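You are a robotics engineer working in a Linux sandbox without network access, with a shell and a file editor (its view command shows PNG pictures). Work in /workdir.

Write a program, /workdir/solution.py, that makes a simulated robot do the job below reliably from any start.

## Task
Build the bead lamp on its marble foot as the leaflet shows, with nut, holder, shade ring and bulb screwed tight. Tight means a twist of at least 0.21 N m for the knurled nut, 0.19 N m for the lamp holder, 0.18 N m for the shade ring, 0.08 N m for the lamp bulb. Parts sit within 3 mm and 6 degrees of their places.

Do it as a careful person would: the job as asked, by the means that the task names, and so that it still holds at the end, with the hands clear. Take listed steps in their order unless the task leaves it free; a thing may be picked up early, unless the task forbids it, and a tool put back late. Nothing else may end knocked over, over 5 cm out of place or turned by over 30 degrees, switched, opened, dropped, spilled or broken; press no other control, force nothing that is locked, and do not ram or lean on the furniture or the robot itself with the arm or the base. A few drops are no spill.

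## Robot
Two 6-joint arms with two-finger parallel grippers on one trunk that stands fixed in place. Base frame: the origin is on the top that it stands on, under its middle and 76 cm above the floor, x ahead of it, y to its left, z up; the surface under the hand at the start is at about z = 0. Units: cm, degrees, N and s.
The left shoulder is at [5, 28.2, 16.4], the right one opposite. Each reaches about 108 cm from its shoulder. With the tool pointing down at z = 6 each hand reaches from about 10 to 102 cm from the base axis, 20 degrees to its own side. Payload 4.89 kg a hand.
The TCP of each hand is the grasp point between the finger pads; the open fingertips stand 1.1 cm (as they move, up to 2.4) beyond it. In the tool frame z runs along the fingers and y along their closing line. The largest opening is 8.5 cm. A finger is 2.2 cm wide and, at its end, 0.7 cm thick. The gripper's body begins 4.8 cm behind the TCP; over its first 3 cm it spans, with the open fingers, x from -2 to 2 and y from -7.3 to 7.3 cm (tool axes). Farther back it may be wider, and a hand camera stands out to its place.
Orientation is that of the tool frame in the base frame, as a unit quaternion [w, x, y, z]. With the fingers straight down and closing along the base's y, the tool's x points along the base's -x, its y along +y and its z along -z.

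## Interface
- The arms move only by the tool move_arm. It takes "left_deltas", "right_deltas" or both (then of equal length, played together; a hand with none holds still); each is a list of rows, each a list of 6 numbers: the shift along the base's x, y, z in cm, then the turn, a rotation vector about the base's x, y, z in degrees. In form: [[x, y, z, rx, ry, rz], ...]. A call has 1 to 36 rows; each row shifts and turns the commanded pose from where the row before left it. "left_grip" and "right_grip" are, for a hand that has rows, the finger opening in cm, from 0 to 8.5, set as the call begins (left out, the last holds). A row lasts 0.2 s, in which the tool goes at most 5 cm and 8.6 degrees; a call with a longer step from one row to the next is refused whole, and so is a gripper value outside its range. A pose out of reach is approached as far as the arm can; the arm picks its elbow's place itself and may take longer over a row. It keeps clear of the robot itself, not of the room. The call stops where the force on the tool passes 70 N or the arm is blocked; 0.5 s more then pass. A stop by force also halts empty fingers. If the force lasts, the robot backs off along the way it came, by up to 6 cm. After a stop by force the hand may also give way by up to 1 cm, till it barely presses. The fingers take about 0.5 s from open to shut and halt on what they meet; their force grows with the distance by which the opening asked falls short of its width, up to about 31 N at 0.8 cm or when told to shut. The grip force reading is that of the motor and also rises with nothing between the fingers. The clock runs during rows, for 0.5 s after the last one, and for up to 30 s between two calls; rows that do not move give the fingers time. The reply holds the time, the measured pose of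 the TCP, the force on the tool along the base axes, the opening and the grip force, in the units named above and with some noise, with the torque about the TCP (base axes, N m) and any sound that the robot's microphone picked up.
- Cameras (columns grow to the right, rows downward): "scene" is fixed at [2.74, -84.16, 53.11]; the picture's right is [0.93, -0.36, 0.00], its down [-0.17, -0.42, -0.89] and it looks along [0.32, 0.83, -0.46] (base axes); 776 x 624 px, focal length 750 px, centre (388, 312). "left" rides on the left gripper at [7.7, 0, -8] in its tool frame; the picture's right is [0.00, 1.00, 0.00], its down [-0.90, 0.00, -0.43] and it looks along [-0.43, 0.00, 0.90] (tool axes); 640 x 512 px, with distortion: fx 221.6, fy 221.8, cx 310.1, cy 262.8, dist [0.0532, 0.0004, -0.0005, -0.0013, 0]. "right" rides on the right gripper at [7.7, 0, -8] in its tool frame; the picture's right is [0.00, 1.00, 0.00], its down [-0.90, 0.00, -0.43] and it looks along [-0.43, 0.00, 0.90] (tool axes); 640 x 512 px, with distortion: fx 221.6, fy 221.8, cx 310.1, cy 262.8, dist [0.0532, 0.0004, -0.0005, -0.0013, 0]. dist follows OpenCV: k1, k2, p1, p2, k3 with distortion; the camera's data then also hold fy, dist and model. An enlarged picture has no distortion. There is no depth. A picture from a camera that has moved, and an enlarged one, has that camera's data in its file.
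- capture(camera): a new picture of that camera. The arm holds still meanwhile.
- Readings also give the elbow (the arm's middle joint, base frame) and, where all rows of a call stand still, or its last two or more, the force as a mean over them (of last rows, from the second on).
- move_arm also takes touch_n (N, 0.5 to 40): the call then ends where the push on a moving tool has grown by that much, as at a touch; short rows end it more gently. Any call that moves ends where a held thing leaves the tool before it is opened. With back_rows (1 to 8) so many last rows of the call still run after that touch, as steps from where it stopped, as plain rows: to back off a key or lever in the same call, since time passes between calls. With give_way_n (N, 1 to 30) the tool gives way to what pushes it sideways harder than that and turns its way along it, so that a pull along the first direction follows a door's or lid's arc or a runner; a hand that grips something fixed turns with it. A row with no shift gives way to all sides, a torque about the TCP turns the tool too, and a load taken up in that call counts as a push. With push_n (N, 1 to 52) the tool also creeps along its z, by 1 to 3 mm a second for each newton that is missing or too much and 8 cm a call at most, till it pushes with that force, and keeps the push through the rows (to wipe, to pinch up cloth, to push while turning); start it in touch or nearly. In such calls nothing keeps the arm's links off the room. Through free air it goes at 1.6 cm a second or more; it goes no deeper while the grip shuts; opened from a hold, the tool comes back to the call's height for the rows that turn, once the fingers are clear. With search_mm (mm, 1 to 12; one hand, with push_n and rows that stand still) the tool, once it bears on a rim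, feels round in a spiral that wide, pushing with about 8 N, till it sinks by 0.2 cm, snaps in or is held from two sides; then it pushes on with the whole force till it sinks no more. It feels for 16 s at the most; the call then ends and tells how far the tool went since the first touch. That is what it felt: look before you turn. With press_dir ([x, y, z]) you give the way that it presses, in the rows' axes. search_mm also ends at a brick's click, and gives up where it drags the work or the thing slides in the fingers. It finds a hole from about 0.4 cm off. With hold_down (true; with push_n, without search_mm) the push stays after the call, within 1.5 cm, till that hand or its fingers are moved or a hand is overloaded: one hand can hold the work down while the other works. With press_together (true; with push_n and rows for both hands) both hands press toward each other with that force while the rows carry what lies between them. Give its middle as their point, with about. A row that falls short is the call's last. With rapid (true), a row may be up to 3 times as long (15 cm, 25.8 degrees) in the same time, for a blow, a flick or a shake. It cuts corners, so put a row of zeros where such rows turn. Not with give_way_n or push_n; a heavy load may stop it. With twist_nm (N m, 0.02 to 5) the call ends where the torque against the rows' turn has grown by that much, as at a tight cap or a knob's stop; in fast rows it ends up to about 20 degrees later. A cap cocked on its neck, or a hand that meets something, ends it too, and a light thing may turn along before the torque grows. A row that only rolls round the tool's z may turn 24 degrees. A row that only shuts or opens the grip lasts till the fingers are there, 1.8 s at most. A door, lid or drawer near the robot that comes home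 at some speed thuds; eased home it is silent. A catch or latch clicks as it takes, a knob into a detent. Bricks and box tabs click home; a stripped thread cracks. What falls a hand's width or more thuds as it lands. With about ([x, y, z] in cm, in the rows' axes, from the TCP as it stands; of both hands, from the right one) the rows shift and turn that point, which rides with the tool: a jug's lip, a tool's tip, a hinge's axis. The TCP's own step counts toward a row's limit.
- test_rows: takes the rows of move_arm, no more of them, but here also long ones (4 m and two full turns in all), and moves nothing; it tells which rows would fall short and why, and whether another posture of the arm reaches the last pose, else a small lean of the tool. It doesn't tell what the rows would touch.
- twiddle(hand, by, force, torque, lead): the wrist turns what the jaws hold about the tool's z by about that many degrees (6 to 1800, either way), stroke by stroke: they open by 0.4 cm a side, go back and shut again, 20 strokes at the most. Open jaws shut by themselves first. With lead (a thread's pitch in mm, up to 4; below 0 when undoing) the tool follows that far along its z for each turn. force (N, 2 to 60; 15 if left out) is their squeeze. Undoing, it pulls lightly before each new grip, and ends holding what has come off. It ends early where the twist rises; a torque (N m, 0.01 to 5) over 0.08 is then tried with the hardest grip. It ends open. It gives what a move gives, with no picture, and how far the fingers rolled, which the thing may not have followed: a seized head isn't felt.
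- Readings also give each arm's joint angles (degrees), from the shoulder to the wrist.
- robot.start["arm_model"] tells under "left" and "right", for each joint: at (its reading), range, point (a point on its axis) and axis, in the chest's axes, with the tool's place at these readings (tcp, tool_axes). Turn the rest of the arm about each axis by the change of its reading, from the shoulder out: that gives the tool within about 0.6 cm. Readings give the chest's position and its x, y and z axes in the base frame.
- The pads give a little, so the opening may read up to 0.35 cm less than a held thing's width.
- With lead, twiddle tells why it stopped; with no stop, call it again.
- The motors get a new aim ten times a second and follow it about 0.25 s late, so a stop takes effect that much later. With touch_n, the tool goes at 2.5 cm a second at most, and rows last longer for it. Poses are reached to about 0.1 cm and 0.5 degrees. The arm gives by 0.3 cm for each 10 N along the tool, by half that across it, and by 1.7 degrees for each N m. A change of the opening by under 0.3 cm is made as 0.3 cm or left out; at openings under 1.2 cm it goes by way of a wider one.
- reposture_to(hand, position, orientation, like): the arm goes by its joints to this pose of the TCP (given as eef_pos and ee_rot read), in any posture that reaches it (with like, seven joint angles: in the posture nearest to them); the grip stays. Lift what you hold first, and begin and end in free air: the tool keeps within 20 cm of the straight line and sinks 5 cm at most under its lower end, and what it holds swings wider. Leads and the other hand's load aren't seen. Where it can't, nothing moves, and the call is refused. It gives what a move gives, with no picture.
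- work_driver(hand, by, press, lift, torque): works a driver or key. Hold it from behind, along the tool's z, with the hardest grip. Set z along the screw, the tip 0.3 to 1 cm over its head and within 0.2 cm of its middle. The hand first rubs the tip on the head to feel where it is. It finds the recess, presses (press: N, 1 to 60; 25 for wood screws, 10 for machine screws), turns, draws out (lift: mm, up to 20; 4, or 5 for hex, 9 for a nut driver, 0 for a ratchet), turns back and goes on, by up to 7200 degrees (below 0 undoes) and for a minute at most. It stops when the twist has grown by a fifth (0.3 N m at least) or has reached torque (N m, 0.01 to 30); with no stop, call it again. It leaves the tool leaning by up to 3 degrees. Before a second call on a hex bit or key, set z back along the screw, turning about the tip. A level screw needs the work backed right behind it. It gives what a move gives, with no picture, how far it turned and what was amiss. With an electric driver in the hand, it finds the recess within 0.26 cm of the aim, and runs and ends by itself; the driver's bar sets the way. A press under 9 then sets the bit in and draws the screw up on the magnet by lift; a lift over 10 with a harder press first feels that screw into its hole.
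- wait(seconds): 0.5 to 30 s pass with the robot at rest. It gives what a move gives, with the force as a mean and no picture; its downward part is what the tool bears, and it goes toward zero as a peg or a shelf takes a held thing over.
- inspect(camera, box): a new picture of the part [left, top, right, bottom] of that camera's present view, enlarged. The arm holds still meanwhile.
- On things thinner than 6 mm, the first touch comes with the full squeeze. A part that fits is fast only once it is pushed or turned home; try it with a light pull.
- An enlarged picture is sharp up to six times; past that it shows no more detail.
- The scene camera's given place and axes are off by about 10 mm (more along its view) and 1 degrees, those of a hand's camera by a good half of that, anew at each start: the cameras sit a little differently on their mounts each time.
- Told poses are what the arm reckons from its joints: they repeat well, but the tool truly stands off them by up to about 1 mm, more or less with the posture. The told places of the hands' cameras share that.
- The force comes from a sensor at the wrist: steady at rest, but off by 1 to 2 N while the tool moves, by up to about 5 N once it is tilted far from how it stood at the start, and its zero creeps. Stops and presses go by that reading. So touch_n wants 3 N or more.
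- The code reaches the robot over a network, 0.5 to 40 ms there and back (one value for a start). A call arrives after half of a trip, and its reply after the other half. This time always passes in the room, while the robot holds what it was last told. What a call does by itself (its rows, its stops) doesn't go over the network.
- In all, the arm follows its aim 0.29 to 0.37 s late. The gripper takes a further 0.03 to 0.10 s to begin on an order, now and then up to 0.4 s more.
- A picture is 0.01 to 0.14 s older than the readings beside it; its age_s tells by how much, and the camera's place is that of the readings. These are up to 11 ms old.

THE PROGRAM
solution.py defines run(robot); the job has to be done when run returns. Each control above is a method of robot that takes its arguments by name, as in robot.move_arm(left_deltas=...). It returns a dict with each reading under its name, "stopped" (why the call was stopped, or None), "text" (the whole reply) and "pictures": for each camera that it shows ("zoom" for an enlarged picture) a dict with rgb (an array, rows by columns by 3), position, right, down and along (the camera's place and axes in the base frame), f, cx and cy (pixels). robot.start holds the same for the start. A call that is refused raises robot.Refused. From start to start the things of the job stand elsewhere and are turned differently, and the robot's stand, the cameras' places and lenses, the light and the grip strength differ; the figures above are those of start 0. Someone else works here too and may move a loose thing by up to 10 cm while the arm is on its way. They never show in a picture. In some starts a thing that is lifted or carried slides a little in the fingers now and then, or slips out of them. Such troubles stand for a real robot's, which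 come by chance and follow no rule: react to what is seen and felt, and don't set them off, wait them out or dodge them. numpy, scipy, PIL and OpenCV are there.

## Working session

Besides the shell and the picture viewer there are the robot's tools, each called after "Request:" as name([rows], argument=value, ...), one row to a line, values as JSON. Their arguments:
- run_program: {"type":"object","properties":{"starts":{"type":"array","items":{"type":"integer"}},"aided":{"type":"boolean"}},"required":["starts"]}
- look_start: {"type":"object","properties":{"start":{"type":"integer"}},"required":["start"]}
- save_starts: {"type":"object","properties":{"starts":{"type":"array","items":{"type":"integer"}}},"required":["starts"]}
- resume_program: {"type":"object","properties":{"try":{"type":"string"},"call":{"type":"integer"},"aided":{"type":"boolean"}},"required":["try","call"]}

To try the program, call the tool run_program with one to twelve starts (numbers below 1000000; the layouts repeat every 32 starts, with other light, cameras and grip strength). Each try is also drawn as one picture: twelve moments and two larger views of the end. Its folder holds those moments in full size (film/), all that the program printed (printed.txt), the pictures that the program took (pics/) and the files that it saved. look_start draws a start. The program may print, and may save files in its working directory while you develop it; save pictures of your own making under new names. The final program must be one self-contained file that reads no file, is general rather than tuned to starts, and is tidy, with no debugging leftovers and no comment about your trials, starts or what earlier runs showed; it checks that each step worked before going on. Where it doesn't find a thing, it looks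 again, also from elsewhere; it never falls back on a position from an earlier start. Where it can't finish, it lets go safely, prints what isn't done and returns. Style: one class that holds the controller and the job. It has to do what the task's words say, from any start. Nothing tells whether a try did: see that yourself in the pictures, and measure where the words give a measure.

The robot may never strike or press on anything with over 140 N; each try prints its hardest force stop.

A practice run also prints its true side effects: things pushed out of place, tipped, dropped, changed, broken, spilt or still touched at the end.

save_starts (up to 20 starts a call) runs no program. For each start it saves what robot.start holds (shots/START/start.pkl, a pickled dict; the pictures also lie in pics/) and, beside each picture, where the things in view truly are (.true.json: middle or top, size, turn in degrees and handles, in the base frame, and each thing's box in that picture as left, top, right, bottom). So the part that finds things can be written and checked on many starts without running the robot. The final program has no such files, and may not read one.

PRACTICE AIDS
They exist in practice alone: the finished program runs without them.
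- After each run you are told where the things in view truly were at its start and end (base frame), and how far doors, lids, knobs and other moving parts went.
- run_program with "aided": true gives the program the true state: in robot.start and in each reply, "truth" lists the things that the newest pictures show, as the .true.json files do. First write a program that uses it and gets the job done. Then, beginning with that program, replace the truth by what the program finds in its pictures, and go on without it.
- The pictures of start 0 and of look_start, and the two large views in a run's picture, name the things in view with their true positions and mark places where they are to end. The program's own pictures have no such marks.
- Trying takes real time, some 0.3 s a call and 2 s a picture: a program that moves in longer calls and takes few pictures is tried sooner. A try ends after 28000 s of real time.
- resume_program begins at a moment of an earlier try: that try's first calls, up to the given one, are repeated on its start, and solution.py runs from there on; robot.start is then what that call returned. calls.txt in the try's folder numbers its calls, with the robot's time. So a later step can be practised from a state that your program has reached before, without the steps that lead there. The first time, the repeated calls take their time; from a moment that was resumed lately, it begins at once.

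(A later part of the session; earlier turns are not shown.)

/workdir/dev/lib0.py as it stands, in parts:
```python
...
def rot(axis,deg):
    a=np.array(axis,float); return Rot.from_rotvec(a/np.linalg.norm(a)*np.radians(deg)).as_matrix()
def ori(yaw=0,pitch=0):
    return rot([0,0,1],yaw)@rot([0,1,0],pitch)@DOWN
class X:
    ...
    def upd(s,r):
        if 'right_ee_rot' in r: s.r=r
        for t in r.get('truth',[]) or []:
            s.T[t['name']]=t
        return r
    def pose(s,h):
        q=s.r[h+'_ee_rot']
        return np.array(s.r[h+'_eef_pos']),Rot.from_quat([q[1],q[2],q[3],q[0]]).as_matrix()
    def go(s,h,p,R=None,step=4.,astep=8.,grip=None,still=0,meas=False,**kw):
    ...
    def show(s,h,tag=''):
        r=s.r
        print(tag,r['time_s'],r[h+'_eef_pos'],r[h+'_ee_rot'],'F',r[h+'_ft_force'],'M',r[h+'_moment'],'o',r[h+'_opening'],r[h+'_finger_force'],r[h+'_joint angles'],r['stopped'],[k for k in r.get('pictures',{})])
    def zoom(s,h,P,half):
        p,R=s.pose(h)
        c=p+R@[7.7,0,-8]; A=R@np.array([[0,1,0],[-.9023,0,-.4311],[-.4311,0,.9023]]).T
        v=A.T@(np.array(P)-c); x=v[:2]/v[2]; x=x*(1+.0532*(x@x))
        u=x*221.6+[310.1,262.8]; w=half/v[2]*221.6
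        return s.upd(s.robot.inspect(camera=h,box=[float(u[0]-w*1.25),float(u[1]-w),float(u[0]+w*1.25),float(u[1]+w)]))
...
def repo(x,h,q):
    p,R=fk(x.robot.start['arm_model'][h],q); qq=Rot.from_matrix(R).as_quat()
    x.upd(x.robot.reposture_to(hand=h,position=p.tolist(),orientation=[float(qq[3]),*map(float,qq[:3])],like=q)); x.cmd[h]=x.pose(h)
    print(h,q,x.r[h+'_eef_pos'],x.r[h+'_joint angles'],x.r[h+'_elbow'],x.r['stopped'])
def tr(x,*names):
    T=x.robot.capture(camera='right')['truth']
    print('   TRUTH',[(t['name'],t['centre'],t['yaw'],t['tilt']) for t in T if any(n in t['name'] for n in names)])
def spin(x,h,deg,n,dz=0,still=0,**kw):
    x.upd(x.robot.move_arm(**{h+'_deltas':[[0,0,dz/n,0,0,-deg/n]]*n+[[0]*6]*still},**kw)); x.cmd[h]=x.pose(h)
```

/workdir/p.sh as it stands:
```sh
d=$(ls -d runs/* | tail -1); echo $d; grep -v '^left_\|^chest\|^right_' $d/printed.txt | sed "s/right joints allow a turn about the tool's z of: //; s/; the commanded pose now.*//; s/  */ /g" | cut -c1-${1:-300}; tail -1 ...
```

```bash
cd /workdir; sh p.sh 180
```

```text
runs/013_start5
back t169.4 p[32.12, 0.15, 14.66] F[0.5, 0.3, -0.3] M[-0.05, 0.08, 0.02] o3.69/0.0 j6 -162.5 | [330.0, -10.0]
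grip t170.4 p[32.15, 0.1, 14.66] F[1.9, -2.3, 0.6] M[-0.02, 0.14, 0.02] o2.88/38.9 j6 -162.5 | [330.0, -10.0]
turn 0 22 t175.5 p[32.01, 0.16, 14.54] F[-2.2, 0.7, 0.0] M[-0.05, 0.03, 0.04] o2.88/38.8 j6 167.9 | [0.0, -340.0]
open t176.5 p[32.18, 0.1, 14.55] F[0.4, 0.7, -0.1] M[-0.12, 0.06, 0.02] o3.63/0.0 j6 167.6 | [0.0, -340.0]
back t179.9 p[32.17, 0.11, 14.51] F[1.0, 0.0, -0.2] M[-0.01, 0.14, 0.02] o3.63/0.1 j6 -162.6 | [330.0, -10.0]
grip t180.9 p[32.17, 0.22, 14.56] F[0.1, 3.1, 0.8] M[-0.04, 0.13, 0.02] o2.79/38.6 j6 -162.5 | [330.0, -10.0]
turn 1 50 t186.4 p[32.27, 0.22, 14.45] F[2.9, 1.9, 0.9] M[-0.08, 0.07, 0.03] o2.76/38.6 j6 167.9 | [0.0, -340.0]
open t187.6 p[32.15, 0.16, 14.45] F[0.6, -0.1, 0.6] M[0.0, 0.08, 0.01] o3.69/0.0 j6 167.7 | [0.0, -340.0]
back t191.0 p[32.16, 0.17, 14.41] F[0.3, -0.4, 0.0] M[0.06, 0.03, 0.01] o3.69/0.1 j6 -162.6 | [330.0, -10.0]
grip t192.0 p[32.19, 0.14, 14.43] F[1.9, -1.6, 0.4] M[-0.03, 0.05, -0.01] o2.79/39.3 j6 -162.5 | [330.0, -10.0]
turn 2 79 t197.1 p[32.12, 0.28, 14.39] F[1.4, 4.0, 1.0] M[0.01, 0.1, 0.02] o2.76/39.0 j6 167.8 | [0.0, -340.0]
open t198.9 p[32.14, 0.39, 14.36] F[0.8, -0.4, -0.9] M[0.05, 0.12, 0.0] o3.69/0.0 j6 168.0 | [0.0, -340.0]
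back t202.3 p[32.11, 0.17, 14.3] F[1.4, 1.2, -0.1] M[0.07, 0.21, -0.01] o3.69/0.8 j6 -162.6 | [330.0, -10.0]
grip t203.4 p[32.08, 0.24, 14.34] F[-0.7, 3.2, 1.4] M[-0.03, 0.08, 0.03] o2.88/39.0 j6 -162.6 | [330.0, -10.0]
turn 3 117 t208.8 p[32.2, 0.34, 14.37] F[1.7, 4.6, 5.8] M[0.07, 0.04, 0.05] o2.88/39.1 j6 167.6 | [0.0, -340.0]
open t210.7 p[32.21, 0.38, 14.35] F[0.1, -0.3, -0.7] M[0.05, 0.01, 0.03] o3.63/0.1 j6 167.7 | [0.0, -340.0]
back t214.1 p[32.13, 0.26, 14.18] F[0.4, 2.8, -1.0] M[0.07, 0.07, -0.02] o3.69/1.8 j6 -162.6 | [330.0, -10.0]
grip t215.1 p[32.16, 0.26, 14.18] F[-1.1, 3.8, 2.0] M[0.1, 0.11, 0.01] o2.79/38.8 j6 -162.7 | [330.0, -10.0]
turn 4 165 t221.4 p[32.13, 0.16, 13.86] F[1.4, -0.3, -0.4] M[-0.03, 0.04, 0.01] o2.76/39.0 j6 167.5 | [0.0, -340.0]
open t222.4 p[32.11, 0.18, 13.91] F[-1.3, 1.1, -2.5] M[-0.01, 0.1, 0.03] o3.69/0.5 j6 167.6 | [0.0, -340.0]
back t225.8 p[32.17, 0.15, 14.09] F[0.6, -0.1, -0.1] M[-0.01, 0.07, 0.01] o3.69/0.2 j6 -162.5 | [330.0, -10.0]
grip t226.9 p[32.15, 0.25, 14.15] F[0.0, 2.6, 0.2] M[-0.01, 0.14, -0.04] o2.85/38.7 j6 -162.4 | [330.0, -10.0]
turn 5 186 t227.9 p[32.21, -0.06, 14.14] F[2.3, -0.9, 0.2] M[0.24, 0.2, 0.0] o2.79/38.8 j6 -135.0 | [310.0, -40.0] stopped in row 3 (right hand): the torque grew by the amount aske
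 TRUTH [('knurled nut', [31.1, 0.0, 12.1], -115.0, 1), ('lamp foot', [31.2, 0.0, 6.6], 129.0, 0)]
wait t229.0 p[32.2, -0.06, 14.14] F[1.2, -0.2, 0.4] M[0.1, 0.06, -0.02] o2.79/38.4 j6 -135.7 | 
tight t230.4 p[32.24, -0.11, 14.09] F[-0.6, -8.0, 10.3] M[-0.14, 0.14, 0.11] o2.79/39.0 j6 -129.8 | [300.0, -40.0]
tight t231.8 p[32.25, -0.19, 14.1] F[-0.1, -7.8, 9.6] M[-0.15, 0.22, 0.1] o2.79/38.6 j6 -124.0 | [290.0, -50.0]
tight t233.3 p[32.26, -0.17, 14.13] F[-2.7, -9.3, 13.0] M[-0.14, 0.31, 0.09] o2.76/38.7 j6 -118.0 | [290.0, -50.0]
tight t234.7 p[32.2, -0.15, 14.17] F[-2.6, -7.8, 11.4] M[-0.27, 0.33, 0.1] o2.76/39.2 j6 -111.9 | [280.0, -60.0]
tight t236.1 p[32.12, -0.13, 14.17] F[-4.5, -6.3, 11.3] M[-0.21, 0.41, 0.1] o2.76/39.0 j6 -105.7 | [280.0, -70.0]
tight t237.5 p[32.09, -0.1, 14.17] F[-4.7, -4.8, 10.4] M[-0.09, 0.47, 0.05] o2.76/38.5 j6 -99.9 | [270.0, -70.0]
tight t239.0 p[32.07, -0.05, 14.19] F[-7.3, -6.4, 13.7] M[-0.14, 0.46, 0.07] o2.79/38.7 j6 -94.0 | [260.0, -80.0]
tight t240.4 p[32.05, -0.02, 14.2] F[-7.2, -4.2, 12.2] M[0.05, 0.41, 0.09] o2.79/38.4 j6 -87.9 | [260.0, -80.0]
 TRUTH [('knurled nut', [31.3, 0.8, 12.3], -160.0, 2), ('lamp foot', [31.1, 0.7, 6.8], 120.0, 3)]
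 
151 240.4 s capture
```

```bash
cd /workdir/dev; cat > e5.py <<'E'
def run(robot):
    x=X(robot); h='right'
    t=time.time()
    for f in (4,8,12,16,20,4):
        spin(x,h,0,4,push_n=f); x.show(h,f'push {f}')
    x.go(h,x.pose(h)[0]+[0,0,.1],meas=True)
    spin(x,h,0,1,right_grip=3.6)
    x.go(h,[32.15,.15,14.64],meas=True,still=1); x.show(h,'re')
    for k in range(3):
        x.upd(robot.twiddle(hand=h,by=1080,force=15,lead=1.5,torque=.3)); x.show(h,f'tw {time.time()-t:.0f}')
        tr(x,'nut','foot')
        if 'rolled: 1080' not in x.r['text']: break
    print(' '*1500)
E
cat lib0.py e5.py > ../solution.py
```

```text
(no output)
```

Request:
resume_program(try="runs/011_start5", call=116, aided=true)

```text
start 5: the program ran to its end; ended at 241 s after 11 calls; force stops 0; side effects: none; picture: runs/014_start5/film.png
truly, at the start (base frame, cm): lamp collar middle [36.7, -9.8, 1.4], turned -93.0 degrees; oak bead middle [22.5, -18.6, 2.1], turned -33.0 degrees; lamp spacer middle [22.6, 14.8, 1.3], turned -93.0 degrees; teal bead middle [22.2, 8.6, 1.9], turned -93.0 degrees; lamp spacer middle [21.9, 2.1, 1.3], turned -93.0 degrees; red bead middle [23.2, 26.7, 1.7], turned -93.0 degrees; shade dish middle [23.0, -29.3, 1.4], turned -93.0 degrees; opal shade middle [35.2, -34.0, 4.5], turned -145.0 degrees; shade lid middle [35.9, -19.0, 2.2], turned -93.0 degrees; knurled nut middle [23.5, 32.9, 1.3], turned -93.0 degrees; lamp holder middle [22.9, 20.6, 2.4], turned -93.0 degrees; shade ring middle [21.6, -11.2, 1.6], turned -93.0 degrees; lamp bulb middle [29.0, -10.1, 3.6], turned -93.0 degrees; teapot lid middle [59.5, 25.7, 12.9], turned 107.0 degrees; teapot middle [59.6, 25.4, 5.9], turned 107.0 degrees; lid middle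 [66.6, 6.0, 10.7], turned 87.0 degrees
truly, at the end (base frame, cm): lamp collar middle [32.2, 0.1, 2.4], turned -95.0 degrees; oak bead middle [32.1, 0.1, 4.2], turned -37.0 degrees; lamp spacer middle [32.1, 0.1, 5.9], turned 180.0 degrees; teal bead middle [32.1, 0.2, 7.5], turned 175.0 degrees; lamp spacer middle [32.1, 0.1, 9.0], turned 179.0 degrees; red bead middle [32.1, 0.1, 10.3], turned 177.0 degrees; shade dish middle [23.0, -29.3, 1.4], turned -93.0 degrees; opal shade middle [35.2, -34.0, 4.5], turned -145.0 degrees; shade lid middle [35.9, -19.0, 2.2], turned -93.0 degrees; knurled nut middle [32.1, 0.2, 12.2], turned -110.0 degrees; lamp holder middle [22.9, 20.6, 2.4], turned -93.0 degrees; shade ring middle [21.6, -11.2, 1.6], turned -93.0 degrees; lamp bulb middle [29.0, -10.1, 3.6], turned -93.0 degrees; lamp foot middle [32.1, 0.2, 6.6], turned -93.0 degrees; sugar bowl lid middle [51.5, 5.8, 7.6], turned 87.0 degrees; sugar bowl middle [51.5, 5.8, 3.3], turned 87.0 degrees
.1, -2.6, 10.8] M[-0.04, 0.22, -0.01] o2.76/39.0 j6 42.9 | right joints allow a turn about the tool's z of: [130.0, -210.0]
push 16 t171.7 p[32.12, 0.14, 14.65] F[-1.9, -3.4, 15.9] M[-0.08, 0.25, 0.01] o2.76/38.8 j6 42.9 | right joints allow a turn about the tool's z of: [130.0, -210.0]
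push 20 t173.1 p[32.13, 0.15, 14.63] F[-2.3, -4.0, 18.0] M[-0.07, 0.22, -0.02] o2.76/38.7 j6 42.9 | right joints allow a turn about the tool's z of: [130.0, -210.0]
push 4 t174.5 p[32.13, 0.15, 14.63] F[0.2, -0.9, 3.4] M[0.01, 0.12, -0.02] o2.76/39.0 j6 42.9 | right joints allow a turn about the tool's z of: [130.0, -210.0]
re t177.4 p[32.13, 0.14, 14.63] F[1.2, -0.2, 0.9] M[0.03, 0.18, 0.01] o3.69/0.0 j6 42.9 | right joints allow a turn about the tool's z of: [130.0, -210.0]
tw 164 t241.3 p[32.17, 0.13, 14.12] F[1.1, -0.1, -0.2] M[0.03, 0.16, 0.02] o4.17/0.0 j6 152.4 | fingers rolled: 1010.0 strokes: 7
   TRUTH [('knurled nut', [32.1, 0.2, 12.2], -110.0, 0), ('lamp foot', [32.1, 0.2, 6.6], -93.0, 0)]
```

```bash
cd /workdir; sh p.sh 380
```

```text
runs/014_start5
push 4 t167.4 p[32.12, 0.14, 14.65] F[0.5, -1.1, 3.4] M[0.02, 0.19, 0.01] o2.76/39.3 j6 42.8 | [130.0, -210.0]
push 8 t168.8 p[32.12, 0.14, 14.65] F[0.1, -1.6, 5.9] M[-0.01, 0.23, 0.01] o2.76/39.1 j6 42.9 | [130.0, -210.0]
push 12 t170.2 p[32.12, 0.14, 14.65] F[-1.1, -2.6, 10.8] M[-0.04, 0.22, -0.01] o2.76/39.0 j6 42.9 | [130.0, -210.0]
push 16 t171.7 p[32.12, 0.14, 14.65] F[-1.9, -3.4, 15.9] M[-0.08, 0.25, 0.01] o2.76/38.8 j6 42.9 | [130.0, -210.0]
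push 20 t173.1 p[32.13, 0.15, 14.63] F[-2.3, -4.0, 18.0] M[-0.07, 0.22, -0.02] o2.76/38.7 j6 42.9 | [130.0, -210.0]
push 4 t174.5 p[32.13, 0.15, 14.63] F[0.2, -0.9, 3.4] M[0.01, 0.12, -0.02] o2.76/39.0 j6 42.9 | [130.0, -210.0]
re t177.4 p[32.13, 0.14, 14.63] F[1.2, -0.2, 0.9] M[0.03, 0.18, 0.01] o3.69/0.0 j6 42.9 | [130.0, -210.0]
tw 164 t241.3 p[32.17, 0.13, 14.12] F[1.1, -0.1, -0.2] M[0.03, 0.16, 0.02] o4.17/0.0 j6 152.4 | fingers rolled: 1010.0 strokes: 7
 TRUTH [('knurled nut', [32.1, 0.2, 12.2], -110.0, 0), ('lamp foot', [32.1, 0.2, 6.6], -93.0, 0)]
 
127 241.3 s capture
```

```bash
cd /workdir/dev
cat > e5.py <<'E'
def run(robot):
    x=X(robot); h='right'
    t=time.time()
    for k in range(4):
        x.upd(robot.twiddle(hand=h,by=1800,force=15,lead=1.5,torque=.07)); x.show(h,f'tw {time.time()-t:.0f}')
        tr(x,'nut','foot')
        if x.r['stopped']: break
    x.cmd[h]=x.pose(h)
    spin(x,h,-(x.r['right_joint angles'][-1]+40),9); x.show(h,'back')
    spin(x,h,0,1,right_grip=0); x.show(h,'grip')
    spin(x,h,0,5,push_n=18); x.show(h,'push')
    for k in range(8):
        spin(x,h,5,2,push_n=18,still=2); x.show(h,'tight')
        if x.r['right_moment'][2]>.3: break
    tr(x,'nut','foot')
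    print(' '*1500)
E
cat lib0.py e5.py > ../solution.py
```

```text
(no output)
```

Request:
resume_program(try="runs/014_start5", call=126, aided=true)

```text
start 5: the program ran to its end; ended at 356 s after 16 calls; force stops 0; side effects: lamp red is still touched; lamp nut is still touched; picture: runs/015_start5/film.png
truly, at the start (base frame, cm): lamp collar middle [36.7, -9.8, 1.4], turned -93.0 degrees; oak bead middle [22.5, -18.6, 2.1], turned -33.0 degrees; lamp spacer middle [22.6, 14.8, 1.3], turned -93.0 degrees; teal bead middle [22.2, 8.6, 1.9], turned -93.0 degrees; lamp spacer middle [21.9, 2.1, 1.3], turned -93.0 degrees; red bead middle [23.2, 26.7, 1.7], turned -93.0 degrees; shade dish middle [23.0, -29.3, 1.4], turned -93.0 degrees; opal shade middle [35.2, -34.0, 4.5], turned -145.0 degrees; shade lid middle [35.9, -19.0, 2.2], turned -93.0 degrees; knurled nut middle [23.5, 32.9, 1.3], turned -93.0 degrees; lamp holder middle [22.9, 20.6, 2.4], turned -93.0 degrees; shade ring middle [21.6, -11.2, 1.6], turned -93.0 degrees; lamp bulb middle [29.0, -10.1, 3.6], turned -93.0 degrees; teapot lid middle [59.5, 25.7, 12.9], turned 107.0 degrees; teapot middle [59.6, 25.4, 5.9], turned 107.0 degrees; lid middle [66.6, 6.0, 10.7], turned 87.0 degrees
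truly, at the end (base frame, cm): lamp collar middle [32.0, 0.0, 2.4], turned -96.0 degrees; oak bead middle [32.0, 0.0, 4.2], turned -38.0 degrees; lamp spacer middle [32.0, 0.0, 5.9], turned 177.0 degrees; teal bead middle [32.0, 0.1, 7.5], turned 171.0 degrees; lamp spacer middle [32.0, 0.1, 9.0], turned 173.0 degrees; red bead middle [32.0, 0.0, 10.3], turned 170.0 degrees; shade dish middle [23.0, -29.3, 1.4], turned -93.0 degrees; opal shade middle [35.2, -34.0, 4.5], turned -145.0 degrees; shade lid middle [35.9, -19.0, 2.2], turned -93.0 degrees; knurled nut middle [32.0, 0.1, 11.7], turned 153.0 degrees; lamp holder middle [22.9, 20.6, 2.4], turned -93.0 degrees; shade ring middle [21.6, -11.2, 1.6], turned -93.0 degrees; lamp bulb middle [29.0, -10.1, 3.6], turned -93.0 degrees; lamp foot middle [32.0, 0.1, 6.6], turned -93.0 degrees; sugar bowl lid middle [51.5, 5.8, 7.6], turned 87.0 degrees; sugar bowl middle [51.5, 5.8, 3.3], turned 87.0 degrees
, 0.07] o2.76/39.2 j6 -25.4 | right joints allow a turn about the tool's z of: [200.0, -150.0]
tight t350.0 p[32.02, 0.1, 13.4] F[-0.9, -1.0, 17.0] M[-0.02, 0.28, 0.12] o2.76/38.5 j6 -20.2 | right joints allow a turn about the tool's z of: [190.0, -150.0]
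tight t351.4 p[32.03, 0.1, 13.39] F[-1.7, -1.0, 16.6] M[0.08, 0.19, 0.02] o2.76/38.4 j6 -15.1 | right joints allow a turn about the tool's z of: [190.0, -160.0]
tight t352.8 p[32.04, 0.1, 13.38] F[-2.6, -1.4, 19.5] M[0.05, 0.14, 0.05] o2.76/38.8 j6 -10.2 | right joints allow a turn about the tool's z of: [180.0, -160.0]
tight t354.2 p[32.05, 0.09, 13.37] F[-2.0, -1.6, 18.9] M[0.08, 0.18, 0.06] o2.76/38.8 j6 -5.4 | right joints allow a turn about the tool's z of: [180.0, -170.0]
tight t355.7 p[32.06, 0.09, 13.37] F[-1.2, -0.7, 16.8] M[0.05, 0.22, 0.04] o2.76/38.5 j6 -0.5 | right joints allow a turn about the tool's z of: [170.0, -170.0]
   TRUTH [('knurled nut', [32.0, 0.1, 11.7], 153.0, 0), ('lamp foot', [32.0, 0.1, 6.6], -93.0, 0)]
```

```bash
cd /workdir; sh p.sh 380
```

```text
runs/015_start5
tw 141 t305.2 p[32.06, 0.07, 13.77] F[0.7, 0.7, -1.0] M[-0.1, 0.11, -0.01] o4.17/0.1 j6 152.0 | fingers rolled: 900.0 strokes: 6
 TRUTH [('knurled nut', [32.0, 0.1, 11.8], 70.0, 0), ('lamp foot', [32.0, 0.1, 6.6], -93.0, 0)]
tw 221 t339.2 p[31.99, 0.05, 13.58] F[1.0, 0.0, 0.1] M[0.01, 0.13, 0.01] o4.17/0.1 j6 31.6 | fingers rolled: 203.0 strokes: 4 stopped: the twist at the wrist rose to the torque asked for
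 TRUTH [('knurled nut', [32.0, 0.1, 11.7], -169.0, 0), ('lamp foot', [32.0, 0.1, 6.6], -93.0, 0)]
back t341.6 p[31.98, 0.07, 13.61] F[0.9, 0.8, 0.1] M[-0.11, 0.14, 0.01] o4.17/0.0 j6 -40.3 | [210.0, -130.0]
grip t342.6 p[31.97, 0.04, 13.61] F[1.0, -0.2, -0.1] M[-0.05, 0.12, 0.01] o2.76/38.6 j6 -40.1 | [210.0, -130.0]
push t344.3 p[31.98, 0.06, 13.53] F[-2.5, -3.1, 17.8] M[-0.13, 0.24, -0.01] o2.76/38.7 j6 -40.1 | [210.0, -130.0]
tight t345.7 p[31.98, 0.07, 13.53] F[-3.3, -4.0, 17.9] M[-0.08, 0.1, 0.06] o2.76/38.9 j6 -35.1 | [210.0, -140.0]
tight t347.1 p[31.99, 0.09, 13.49] F[-3.0, -4.3, 19.4] M[-0.09, 0.22, 0.05] o2.76/38.5 j6 -30.2 | [200.0, -140.0]
tight t348.5 p[32.01, 0.09, 13.42] F[-3.5, -4.0, 19.6] M[-0.14, 0.17, 0.07] o2.76/39.2 j6 -25.4 | [200.0, -150.0]
tight t350.0 p[32.02, 0.1, 13.4] F[-0.9, -1.0, 17.0] M[-0.02, 0.28, 0.12] o2.76/38.5 j6 -20.2 | [190.0, -150.0]
tight t351.4 p[32.03, 0.1, 13.39] F[-1.7, -1.0, 16.6] M[0.08, 0.19, 0.02] o2.76/38.4 j6 -15.1 | [190.0, -160.0]
tight t352.8 p[32.04, 0.1, 13.38] F[-2.6, -1.4, 19.5] M[0.05, 0.14, 0.05] o2.76/38.8 j6 -10.2 | [180.0, -160.0]
tight t354.2 p[32.05, 0.09, 13.37] F[-2.0, -1.6, 18.9] M[0.08, 0.18, 0.06] o2.76/38.8 j6 -5.4 | [180.0, -170.0]
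tight t355.7 p[32.06, 0.09, 13.37] F[-1.2, -0.7, 16.8] M[0.05, 0.22, 0.04] o2.76/38.5 j6 -0.5 | [170.0, -170.0]
 TRUTH [('knurled nut', [32.0, 0.1, 11.7], 153.0, 0), ('lamp foot', [32.0, 0.1, 6.6], -93.0, 0)]
 
142 355.7 s capture
```

```bash
cd /workdir/dev
cat > e6.py <<'E'
import cv2, json
def run(robot):
    t0=time.time()
    x=X(robot); h='right'; L=[]
    def keep(tag,z):
        p=dict(z['pictures']['zoom']); p['rgb']=cv2.imencode('.png',p['rgb'])[1].tobytes(); p['tag']=tag; p['pose']=x.pose(h); p['joints']=x.r[h+'_joint angles']; p['opening']=x.r[h+'_opening']; L.append(p)
    p=x.pose(h)[0]
    x.go(h,[p[0]-6,p[1],35],ori(0),step=5)
    x.go(h,[35,-25,32],ori(0),step=5)
    repo(x,'left',[50,-28,0,66,38,90,50])
    T={}
    def note(r):
        for t in r['truth']: T[(t['name'],tuple(t['centre']))]=t
    note(robot.start)
    for y in (-25,0,22):
        x.go(h,[35,y,32],ori(0),step=5); keep('survey',robot.inspect(camera=h,box=[150,30,470,286]))
        if y==0: note(robot.capture(camera=h))
    x.go(h,[33,2,18],ori(0,20),step=5); note(robot.capture(camera=h))
    F=[t for t in T.values() if t['name']=='lamp foot']
    if not F:
        x.go(h,[33,2,18],ori(180,0),step=5); note(robot.capture(camera=h))
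        F=[t for t in T.values() if t['name']=='lamp foot']
    F=np.array(F[0]['centre'] if F else [32,0,6.6]); F[2]=0
    for d,R in (([0,0,20],ori(-90)),([0,0,20],ori(0)),([0,0,20],ori(120)),([6,-8,19],ori(0)),([-3,0,20],ori(0,-20)),([0,8,22],rot([1,0,0],-20)@ori(0))):
        x.go(h,F+d,R,step=5); keep('calib',x.zoom(h,F+[0,0,5],9))
    keep('fingers',robot.inspect(camera=h,box=[160,220,460,460]))
    for y in (22,9,-6,-22):
        x.go(h,[31,y,18],ori(0),step=5)
        for t in list(T.values()):
            c=np.array(t['centre'])
            if t['name'].split()[0] in('lamp','oak','teal','red','shade','opal','knurled') and 'board' not in t['name'] and 'foot' not in t['name'] and (abs(c[1]-y)<13 or (y==-22 and c[1]<y)):
                try: keep('part:'+t['name']+':'+str(t['centre']),x.zoom(h,c,max(t['size'])*.6+1.2))
                except robot.Refused as e: print(e)
    pickle.dump((L,list(T.values())),open('data.pkl','wb'))
    print(time.time()-t0,t0%10000,' '*1500)
E
cat lib0.py e6.py > ../solution.py
```

```text
(no output)
```

Request:
run_program(starts=[32,33,34,35,36,38], aided=true)

```text
start 32: the program ran to its end; ended at 34 s after 49 calls; force stops 0; side effects: none; picture: runs/016_start32/film.png
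truly, at the start (base frame, cm): lamp collar middle [44.2, -12.1, 1.3], turned -10.0 degrees; oak bead middle [25.6, -20.9, 2.1], turned -94.0 degrees; lamp spacer middle [24.2, 13.1, 1.3], turned -91.0 degrees; teal bead middle [24.1, 6.9, 1.9], turned -91.0 degrees; lamp spacer middle [23.9, 0.4, 1.3], turned -91.0 degrees; red bead middle [30.1, 30.0, 0.9], turned 158.0 degrees; shade dish middle [23.1, -30.4, 1.4], turned 114.0 degrees; opal shade middle [40.3, -33.9, 4.5], turned -92.0 degrees; shade lid middle [38.0, -20.7, 2.2], turned -94.0 degrees; knurled nut middle [24.6, 31.3, 1.3], turned -91.0 degrees; lamp holder middle [21.7, 18.6, 2.4], turned 159.0 degrees; shade ring middle [23.9, -12.7, 1.6], turned -94.0 degrees; lamp bulb middle [31.3, -11.7, 3.6], turned -94.0 degrees; teapot lid middle [62.4, 23.5, 12.9], turned 106.0 degrees; leaflet middle [58.5, -27.7, 13.3], turned -96.0 degrees; teapot middle [62.5, 23.2, 5.9], turned 106.0 degrees
truly, at the end (base frame, cm): lamp collar middle [44.2, -12.1, 1.3], turned -10.0 degrees; oak bead middle [25.6, -20.9, 2.1], turned -94.0 degrees; lamp spacer middle [24.2, 13.1, 1.3], turned -91.0 degrees; teal bead middle [24.1, 6.9, 1.9], turned -91.0 degrees; lamp spacer middle [23.9, 0.4, 1.3], turned -91.0 degrees; red bead middle [30.1, 30.0, 0.9], turned 158.0 degrees; shade dish middle [23.1, -30.4, 1.4], turned 114.0 degrees; opal shade middle [40.3, -33.9, 4.5], turned -92.0 degrees; shade lid middle [38.0, -20.7, 2.2], turned -94.0 degrees; knurled nut middle [24.6, 31.3, 1.3], turned -91.0 degrees; lamp holder middle [21.7, 18.6, 2.4], turned 159.0 degrees; shade ring middle [23.9, -12.7, 1.6], turned -94.0 degrees; lamp bulb middle [31.3, -11.7, 3.6], turned -94.0 degrees; lamp shade board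 middle [31.7, -22.3, 1.2], turned -94.0 degrees; lamp foot middle [34.7, -1.4, 6.6], turned -94.0 degrees; leaflet middle [58.5, -27.7, 13.3], turned -96.0 degrees
left [50, -28, 0, 66, 38, 90, 50] [4.83, 22.53, 60.62] [50.0, -28.0, 0.0, 66.0, 38.0, 90.0, 50.1] [-7.4, 56.79, 53.91] None
52.79838013648987 8552.418174028397

start 33: the program ran to its end; ended at 33 s after 47 calls; force stops 0; side effects: none; picture: runs/016_start33/film.png
truly, at the start (base frame, cm): lamp collar middle [39.6, -6.9, 1.4], turned -81.0 degrees; oak bead middle [31.1, -18.3, 2.1], turned 84.0 degrees; lamp spacer middle [17.0, 14.5, 1.1], turned -25.0 degrees; teal bead middle [21.7, 8.1, 1.9], turned -81.0 degrees; lamp spacer middle [19.6, -1.1, 1.0], turned -149.0 degrees; red bead middle [16.4, 24.4, 1.7], turned -82.0 degrees; shade dish middle [30.1, -28.8, 1.4], turned -81.0 degrees; opal shade middle [45.3, -28.9, 4.5], turned 10.0 degrees; shade lid middle [40.7, -16.1, 2.2], turned -81.0 degrees; knurled nut middle [18.0, 32.3, 1.3], turned -81.0 degrees; lamp holder middle [22.6, 22.6, 2.4], turned -47.0 degrees; shade ring middle [22.7, -12.1, 1.6], turned -6.0 degrees; lamp bulb middle [32.1, -8.8, 3.6], turned -81.0 degrees; lid middle [65.6, 14.5, 10.7], turned 99.0 degrees; teapot lid middle [54.7, 32.4, 12.9], turned 119.0 degrees; tea tin middle [65.6, 14.5, 5.7], turned 99.0 degrees
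truly, at the end (base frame, cm): lamp collar middle [39.6, -6.9, 1.4], turned -81.0 degrees; oak bead middle [31.1, -18.3, 2.1], turned 84.0 degrees; lamp spacer middle [17.0, 14.5, 1.1], turned -25.0 degrees; teal bead middle [21.7, 8.1, 1.9], turned -81.0 degrees; lamp spacer middle [19.6, -1.1, 1.0], turned -149.0 degrees; red bead middle [16.4, 24.4, 1.7], turned -82.0 degrees; shade dish middle [30.1, -28.8, 1.4], turned -81.0 degrees; opal shade middle [45.3, -28.9, 4.5], turned 10.0 degrees; shade lid middle [40.7, -16.1, 2.2], turned -81.0 degrees; knurled nut middle [18.0, 32.3, 1.3], turned -81.0 degrees; lamp holder middle [22.6, 22.6, 2.4], turned -47.0 degrees; shade ring middle [22.7, -12.1, 1.6], turned -6.0 degrees; lamp bulb middle [32.1, -8.8, 3.6], turned -81.0 degrees; lamp shade board middle [34.8, -19.0, 1.2], turned -81.0 degrees; lamp foot middle [33.2, 2.0, 6.6], turned -81.0 degrees; poetry book middle [42.1, -49.8, 3.3], turned 94.0 degrees
left [50, -28, 0, 66, 38, 90, 50] [4.86, 22.59, 60.6] [50.0, -28.1, 0.0, 66.1, 38.0, 90.0, 49.9] [-7.41, 56.91, 53.89] None
52.013715505599976 8529.28823542595

start 34: the program ran to its end; ended at 34 s after 49 calls; force stops 0; side effects: none; picture: runs/016_start34/film.png
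truly, at the start (base frame, cm): lamp collar middle [35.1, -13.9, 1.4], turned -95.0 degrees; oak bead middle [21.5, -22.9, 2.1], turned -95.0 degrees; lamp spacer middle [22.0, 11.2, 1.3], turned -95.0 degrees; teal bead middle [21.4, 5.0, 1.9], turned -95.0 degrees; lamp spacer middle [20.8, -1.4, 1.3], turned -95.0 degrees; red bead middle [27.4, 23.6, 1.3], turned 43.0 degrees; shade dish middle [20.6, -32.8, 1.4], turned -95.0 degrees; opal shade middle [36.2, -39.7, 4.2], turned 85.0 degrees; shade lid middle [34.0, -23.0, 2.2], turned -95.0 degrees; knurled nut middle [23.7, 29.3, 1.3], turned -95.0 degrees; lamp holder middle [20.0, 21.9, 2.4], turned 114.0 degrees; shade ring middle [18.7, -12.1, 1.6], turned -63.0 degrees; lamp bulb middle [25.5, -17.5, 2.0], turned -45.0 degrees; leaflet middle [54.7, -28.8, 13.3], turned -93.0 degrees; teapot lid middle [59.3, 20.6, 12.9], turned 105.0 degrees; lid middle [65.6, 0.6, 10.7], turned 85.0 degrees
truly, at the end (base frame, cm): lamp collar middle [35.1, -13.9, 1.4], turned -95.0 degrees; oak bead middle [21.5, -22.9, 2.1], turned -95.0 degrees; lamp spacer middle [22.0, 11.2, 1.3], turned -95.0 degrees; teal bead middle [21.4, 5.0, 1.9], turned -95.0 degrees; lamp spacer middle [20.8, -1.4, 1.3], turned -95.0 degrees; red bead middle [27.4, 23.6, 1.3], turned 43.0 degrees; shade dish middle [20.6, -32.8, 1.4], turned -95.0 degrees; opal shade middle [36.2, -39.7, 4.2], turned 85.0 degrees; shade lid middle [34.0, -23.0, 2.2], turned -95.0 degrees; knurled nut middle [23.7, 29.3, 1.3], turned -95.0 degrees; lamp holder middle [20.0, 21.9, 2.4], turned 114.0 degrees; shade ring middle [18.7, -12.1, 1.6], turned -63.0 degrees; lamp bulb middle [25.5, -17.5, 2.0], turned -45.0 degrees; lamp shade board middle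 [27.6, -24.5, 1.2], turned -95.0 degrees; lamp foot middle [31.0, -3.7, 6.6], turned -95.0 degrees; leaflet middle [54.7, -28.8, 13.3], turned -93.0 degrees
truly, parts that move: kettle lid turns from 0 (shut) to 82 (open) degrees: -0 at the start, -0 to -0 on the way, -0 at the end
left [50, -28, 0, 66, 38, 90, 50] [4.93, 22.47, 60.62] [49.9, -27.9, 0.0, 65.9, 38.0, 90.0, 49.9] [-7.29, 56.7, 53.99] None
52.82952547073364 8552.458081245422

start 35: the program ran to its end; ended at 33 s after 50 calls; force stops 0; side effects: none; picture: runs/016_start35/film.png
truly, at the start (base frame, cm): lamp collar middle [44.6, -15.4, 1.3], turned 148.0 degrees; oak bead middle [34.4, -29.4, 2.1], turned 95.0 degrees; lamp spacer middle [18.2, 4.2, 1.1], turned -30.0 degrees; teal bead middle [25.3, 1.2, 1.9], turned -174.0 degrees; lamp spacer middle [21.0, -9.1, 1.3], turned -7.0 degrees; red bead middle [20.7, 15.4, 1.7], turned -84.0 degrees; shade dish middle [29.6, -39.9, 1.4], turned -84.0 degrees; opal shade middle [43.3, -44.4, 4.4], turned -113.0 degrees; shade lid middle [43.6, -27.0, 2.2], turned 85.0 degrees; knurled nut middle [20.0, 21.6, 1.3], turned -84.0 degrees; lamp holder middle [24.1, 6.9, 2.4], turned -112.0 degrees; shade ring middle [26.2, -27.3, 1.6], turned 89.0 degrees; lamp bulb middle [36.7, -18.5, 2.0], turned 63.0 degrees; sugar bowl lid middle [52.1, -0.6, 7.6], turned 96.0 degrees; sugar bowl middle [52.1, -0.6, 3.3], turned 96.0 degrees; lid middle [66.9, 2.0, 10.7], turned 96.0 degrees
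truly, at the end (base frame, cm): lamp collar middle [44.6, -15.4, 1.3], turned 148.0 degrees; oak bead middle [34.4, -29.4, 2.1], turned 95.0 degrees; lamp spacer middle [18.2, 4.2, 1.1], turned -30.0 degrees; teal bead middle [25.3, 1.2, 1.9], turned -174.0 degrees; lamp spacer middle [21.0, -9.1, 1.3], turned -7.0 degrees; red bead middle [20.7, 15.4, 1.7], turned -84.0 degrees; shade dish middle [29.6, -39.9, 1.4], turned -84.0 degrees; opal shade middle [43.3, -44.4, 4.4], turned -113.0 degrees; shade lid middle [43.6, -27.0, 2.2], turned 85.0 degrees; knurled nut middle [20.0, 21.6, 1.3], turned -84.0 degrees; lamp holder middle [24.1, 6.9, 2.4], turned -112.0 degrees; shade ring middle [26.2, -27.3, 1.6], turned 89.0 degrees; lamp bulb middle [36.7, -18.5, 2.0], turned 63.0 degrees; lamp shade board middle [34.8, -30.3, 1.2], turned -84.0 degrees; lamp foot middle [33.9, -9.2, 6.6], turned -84.0 degrees; sugar bowl lid middle [52.1, -0.6, 7.6], turned 96.0 degrees
truly, parts that move: kettle lid turns from 0 (shut) to 82 (open) degrees: -0 at the start, -0 to -0 on the way, -0 at the end
left [50, -28, 0, 66, 38, 90, 50] [4.84, 22.54, 60.6] [50.0, -28.2, 0.0, 66.2, 38.3, 90.0, 50.0] [-7.53, 56.9, 53.9] None
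53.17634725570679 8526.947845458984

start 36: the program ran to its end; ended at 33 s after 49 calls; force stops 0; side effects: none; picture: runs/016_start36/film.png
truly, at the start (base frame, cm): lamp collar middle [42.2, -13.9, 1.3], turned 96.0 degrees; oak bead middle [21.2, -24.0, 2.1], turned 147.0 degrees; lamp spacer middle [17.5, 10.8, 0.9], turned 169.0 degrees; teal bead middle [17.5, 3.3, 1.7], turned 119.0 degrees; lamp spacer middle [20.0, -5.3, 1.3], turned -4.0 degrees; red bead middle [26.2, 21.0, 1.3], turned -86.0 degrees; shade dish middle [24.0, -34.7, 1.4], turned -90.0 degrees; opal shade middle [34.6, -35.3, 4.5], turned 171.0 degrees; shade lid middle [36.5, -23.8, 2.2], turned -90.0 degrees; knurled nut middle [19.9, 26.7, 1.3], turned -145.0 degrees; lamp holder middle [19.8, 18.6, 2.4], turned -47.0 degrees; shade ring middle [21.9, -16.7, 1.6], turned -90.0 degrees; lamp bulb middle [29.2, -15.3, 3.6], turned -90.0 degrees; leaflet middle [57.5, -25.8, 13.3], turned -91.0 degrees; teapot lid middle [58.1, 21.8, 12.9], turned 110.0 degrees; lid middle [66.0, 2.4, 10.7], turned 90.0 degrees
truly, at the end (base frame, cm): lamp collar middle [42.2, -13.9, 1.3], turned 96.0 degrees; oak bead middle [21.2, -24.0, 2.1], turned 147.0 degrees; lamp spacer middle [17.5, 10.8, 0.9], turned 169.0 degrees; teal bead middle [17.5, 3.3, 1.7], turned 119.0 degrees; lamp spacer middle [20.0, -5.3, 1.3], turned -4.0 degrees; red bead middle [26.2, 21.0, 1.3], turned -86.0 degrees; shade dish middle [24.0, -34.7, 1.4], turned -90.0 degrees; opal shade middle [34.6, -35.3, 4.5], turned 171.0 degrees; shade lid middle [36.5, -23.8, 2.2], turned -90.0 degrees; knurled nut middle [19.9, 26.7, 1.3], turned -145.0 degrees; lamp holder middle [19.8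, 18.6, 2.4], turned -47.0 degrees; shade ring middle [21.9, -16.7, 1.6], turned -90.0 degrees; lamp bulb middle [29.2, -15.3, 3.6], turned -90.0 degrees; lamp shade board middle [30.3, -25.8, 1.2], turned -90.0 degrees; lamp foot middle [32.0, -4.8, 6.6], turned -90.0 degrees; leaflet middle [57.5, -25.8, 13.3], turned -91.0 degrees
truly, parts that move: kettle lid turns from 0 (shut) to 82 (open) degrees: -0 at the start, -0 to -0 on the way, -0 at the end
left [50, -28, 0, 66, 38, 90, 50] [4.8, 22.59, 60.63] [50.3, -28.1, 0.0, 66.1, 38.3, 90.2, 50.2] [-7.4, 57.01, 53.91] None
55.39680576324463 8525.890615701675

start 38: the program ran to its end; ended at 34 s after 48 calls; force stops 0; side effects: none; picture: runs/016_start38/film.png
truly, at the start (base frame, cm): lamp collar middle [36.9, -12.2, 1.4], turned -90.0 degrees; oak bead middle [24.1, -22.3, 2.1], turned -90.0 degrees; lamp spacer middle [26.9, 22.9, 0.5], turned 165.0 degrees; teal bead middle [25.7, 8.0, 1.7], turned 162.0 degrees; lamp spacer middle [21.6, -0.9, 1.3], turned -90.0 degrees; red bead middle [24.7, 16.1, 1.7], turned 132.0 degrees; shade dish middle [24.0, -32.3, 1.4], turned -90.0 degrees; opal shade middle [38.9, -33.7, 4.5], turned -163.0 degrees; shade lid middle [36.5, -21.4, 2.2], turned -90.0 degrees; knurled nut middle [24.8, 29.4, 1.3], turned -52.0 degrees; lamp holder middle [17.3, 18.6, 2.1], turned -23.0 degrees; shade ring middle [21.9, -14.3, 1.6], turned -90.0 degrees; lamp bulb middle [29.2, -12.8, 3.6], turned -90.0 degrees; leaflet middle [58.1, -24.4, 13.3], turned -90.0 degrees; sugar bowl lid middle [51.0, 4.0, 7.6], turned 90.0 degrees; teapot lid middle [58.1, 24.3, 12.9], turned 110.0 degrees
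truly, at the end (base frame, cm): lamp collar middle [36.9, -12.2, 1.4], turned -90.0 degrees; oak bead middle [24.1, -22.3, 2.1], turned -90.0 degrees; lamp spacer middle [26.9, 22.9, 0.5], turned 165.0 degrees; teal bead middle [25.7, 8.0, 1.7], turned 162.0 degrees; lamp spacer middle [21.6, -0.9, 1.3], turned -90.0 degrees; red bead middle [24.7, 16.1, 1.7], turned 132.0 degrees; shade dish middle [24.0, -32.3, 1.4], turned -90.0 degrees; opal shade middle [38.9, -33.7, 4.5], turned -163.0 degrees; shade lid middle [36.5, -21.4, 2.2], turned -90.0 degrees; knurled nut middle [24.8, 29.4, 1.3], turned -52.0 degrees; lamp holder middle [17.3, 18.6, 2.1], turned -23.0 degrees; shade ring middle [21.9, -14.3, 1.6], turned -90.0 degrees; lamp bulb middle [29.2, -12.8, 3.6], turned -90.0 degrees; lamp shade board middle [30.3, -23.3, 1.2], turned -90.0 degrees; lamp foot middle [32.0, -2.3, 6.6], turned -90.0 degrees; leaflet middle [58.1, -24.4, 13.3], turned -90.0 degrees
left [50, -28, 0, 66, 38, 90, 50] [4.86, 22.57, 60.64] [50.0, -28.1, 0.0, 66.1, 38.1, 90.0, 50.0] [-7.4, 56.88, 53.88] None
53.7000789642334 8526.937265396118
```

```bash
cd /workdir; for d in $(ls -d runs/* | tail -6); do echo $d $(tail -n 1 $d/printed.txt) $(tail -1 $d/calls.txt) $(ls $d); done; du -sh runs; df -h . | tail -1
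```

```text
runs/016_start32 52.79838013648987 8552.418174028397 49 33.9 s inspect calls.txt data.pkl film film.png pics printed.txt solution.py
runs/016_start33 52.013715505599976 8529.28823542595 47 33.4 s inspect calls.txt data.pkl film film.png pics printed.txt solution.py
runs/016_start34 52.82952547073364 8552.458081245422 49 34.3 s inspect calls.txt data.pkl film film.png pics printed.txt solution.py
runs/016_start35 53.17634725570679 8526.947845458984 50 32.8 s inspect calls.txt data.pkl film film.png pics printed.txt solution.py
runs/016_start36 55.39680576324463 8525.890615701675 49 33.4 s inspect calls.txt data.pkl film film.png pics printed.txt solution.py
runs/016_start38 53.7000789642334 8526.937265396118 48 33.6 s inspect calls.txt data.pkl film film.png pics printed.txt solution.py
259M	runs
/dev/vda        252G  1.8G   80G   3% /
```

```bash
cd /workdir/dev
cat > dat.py <<'E'
import pickle,glob,cv2,numpy as np
def files(): return sorted(glob.glob('/workdir/runs/*/data.pkl'),key=lambda f:int(f.split('start')[1].split('/')[0]))
def load(f):
    L,T=pickle.load(open(f,'rb'))
    for p in L: p['rgb']=cv2.imdecode(np.frombuffer(p['rgb'],np.uint8),1)
    return L,T
def mont(ims,cols,size,out='/tmp/a.png'):
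    rows=(len(ims)+cols-1)//cols
    W=np.zeros((rows*size[1],cols*size[0],3),np.uint8)
    for i,im in enumerate(ims): W[i//cols*size[1]:(i//cols+1)*size[1],i%cols*size[0]:(i%cols+1)*size[0]]=cv2.resize(im,size,interpolation=cv2.INTER_AREA)
    cv2.imwrite(out,W[...,::-1])
E
python3 -c "
from dat import *
f=files()
ims=[]
for k in (1,2): ims+=[p['rgb'] for p in load(f[k])[0] if p['tag']=='survey']
L=load(f[3])[0]
ims+=[p['rgb'] for p in L if p['tag'] in('calib','fingers')][1:]
mont(ims,3,(560,448))
print([(p['f'],p['cx'],p['cy']) for p in L[:4]])"
```

```text
[(455.0, 319.3, 458.5), (455.0, 319.3, 458.5), (455.0, 319.3, 458.5), (692.7, 318.9, 338.9)]
```

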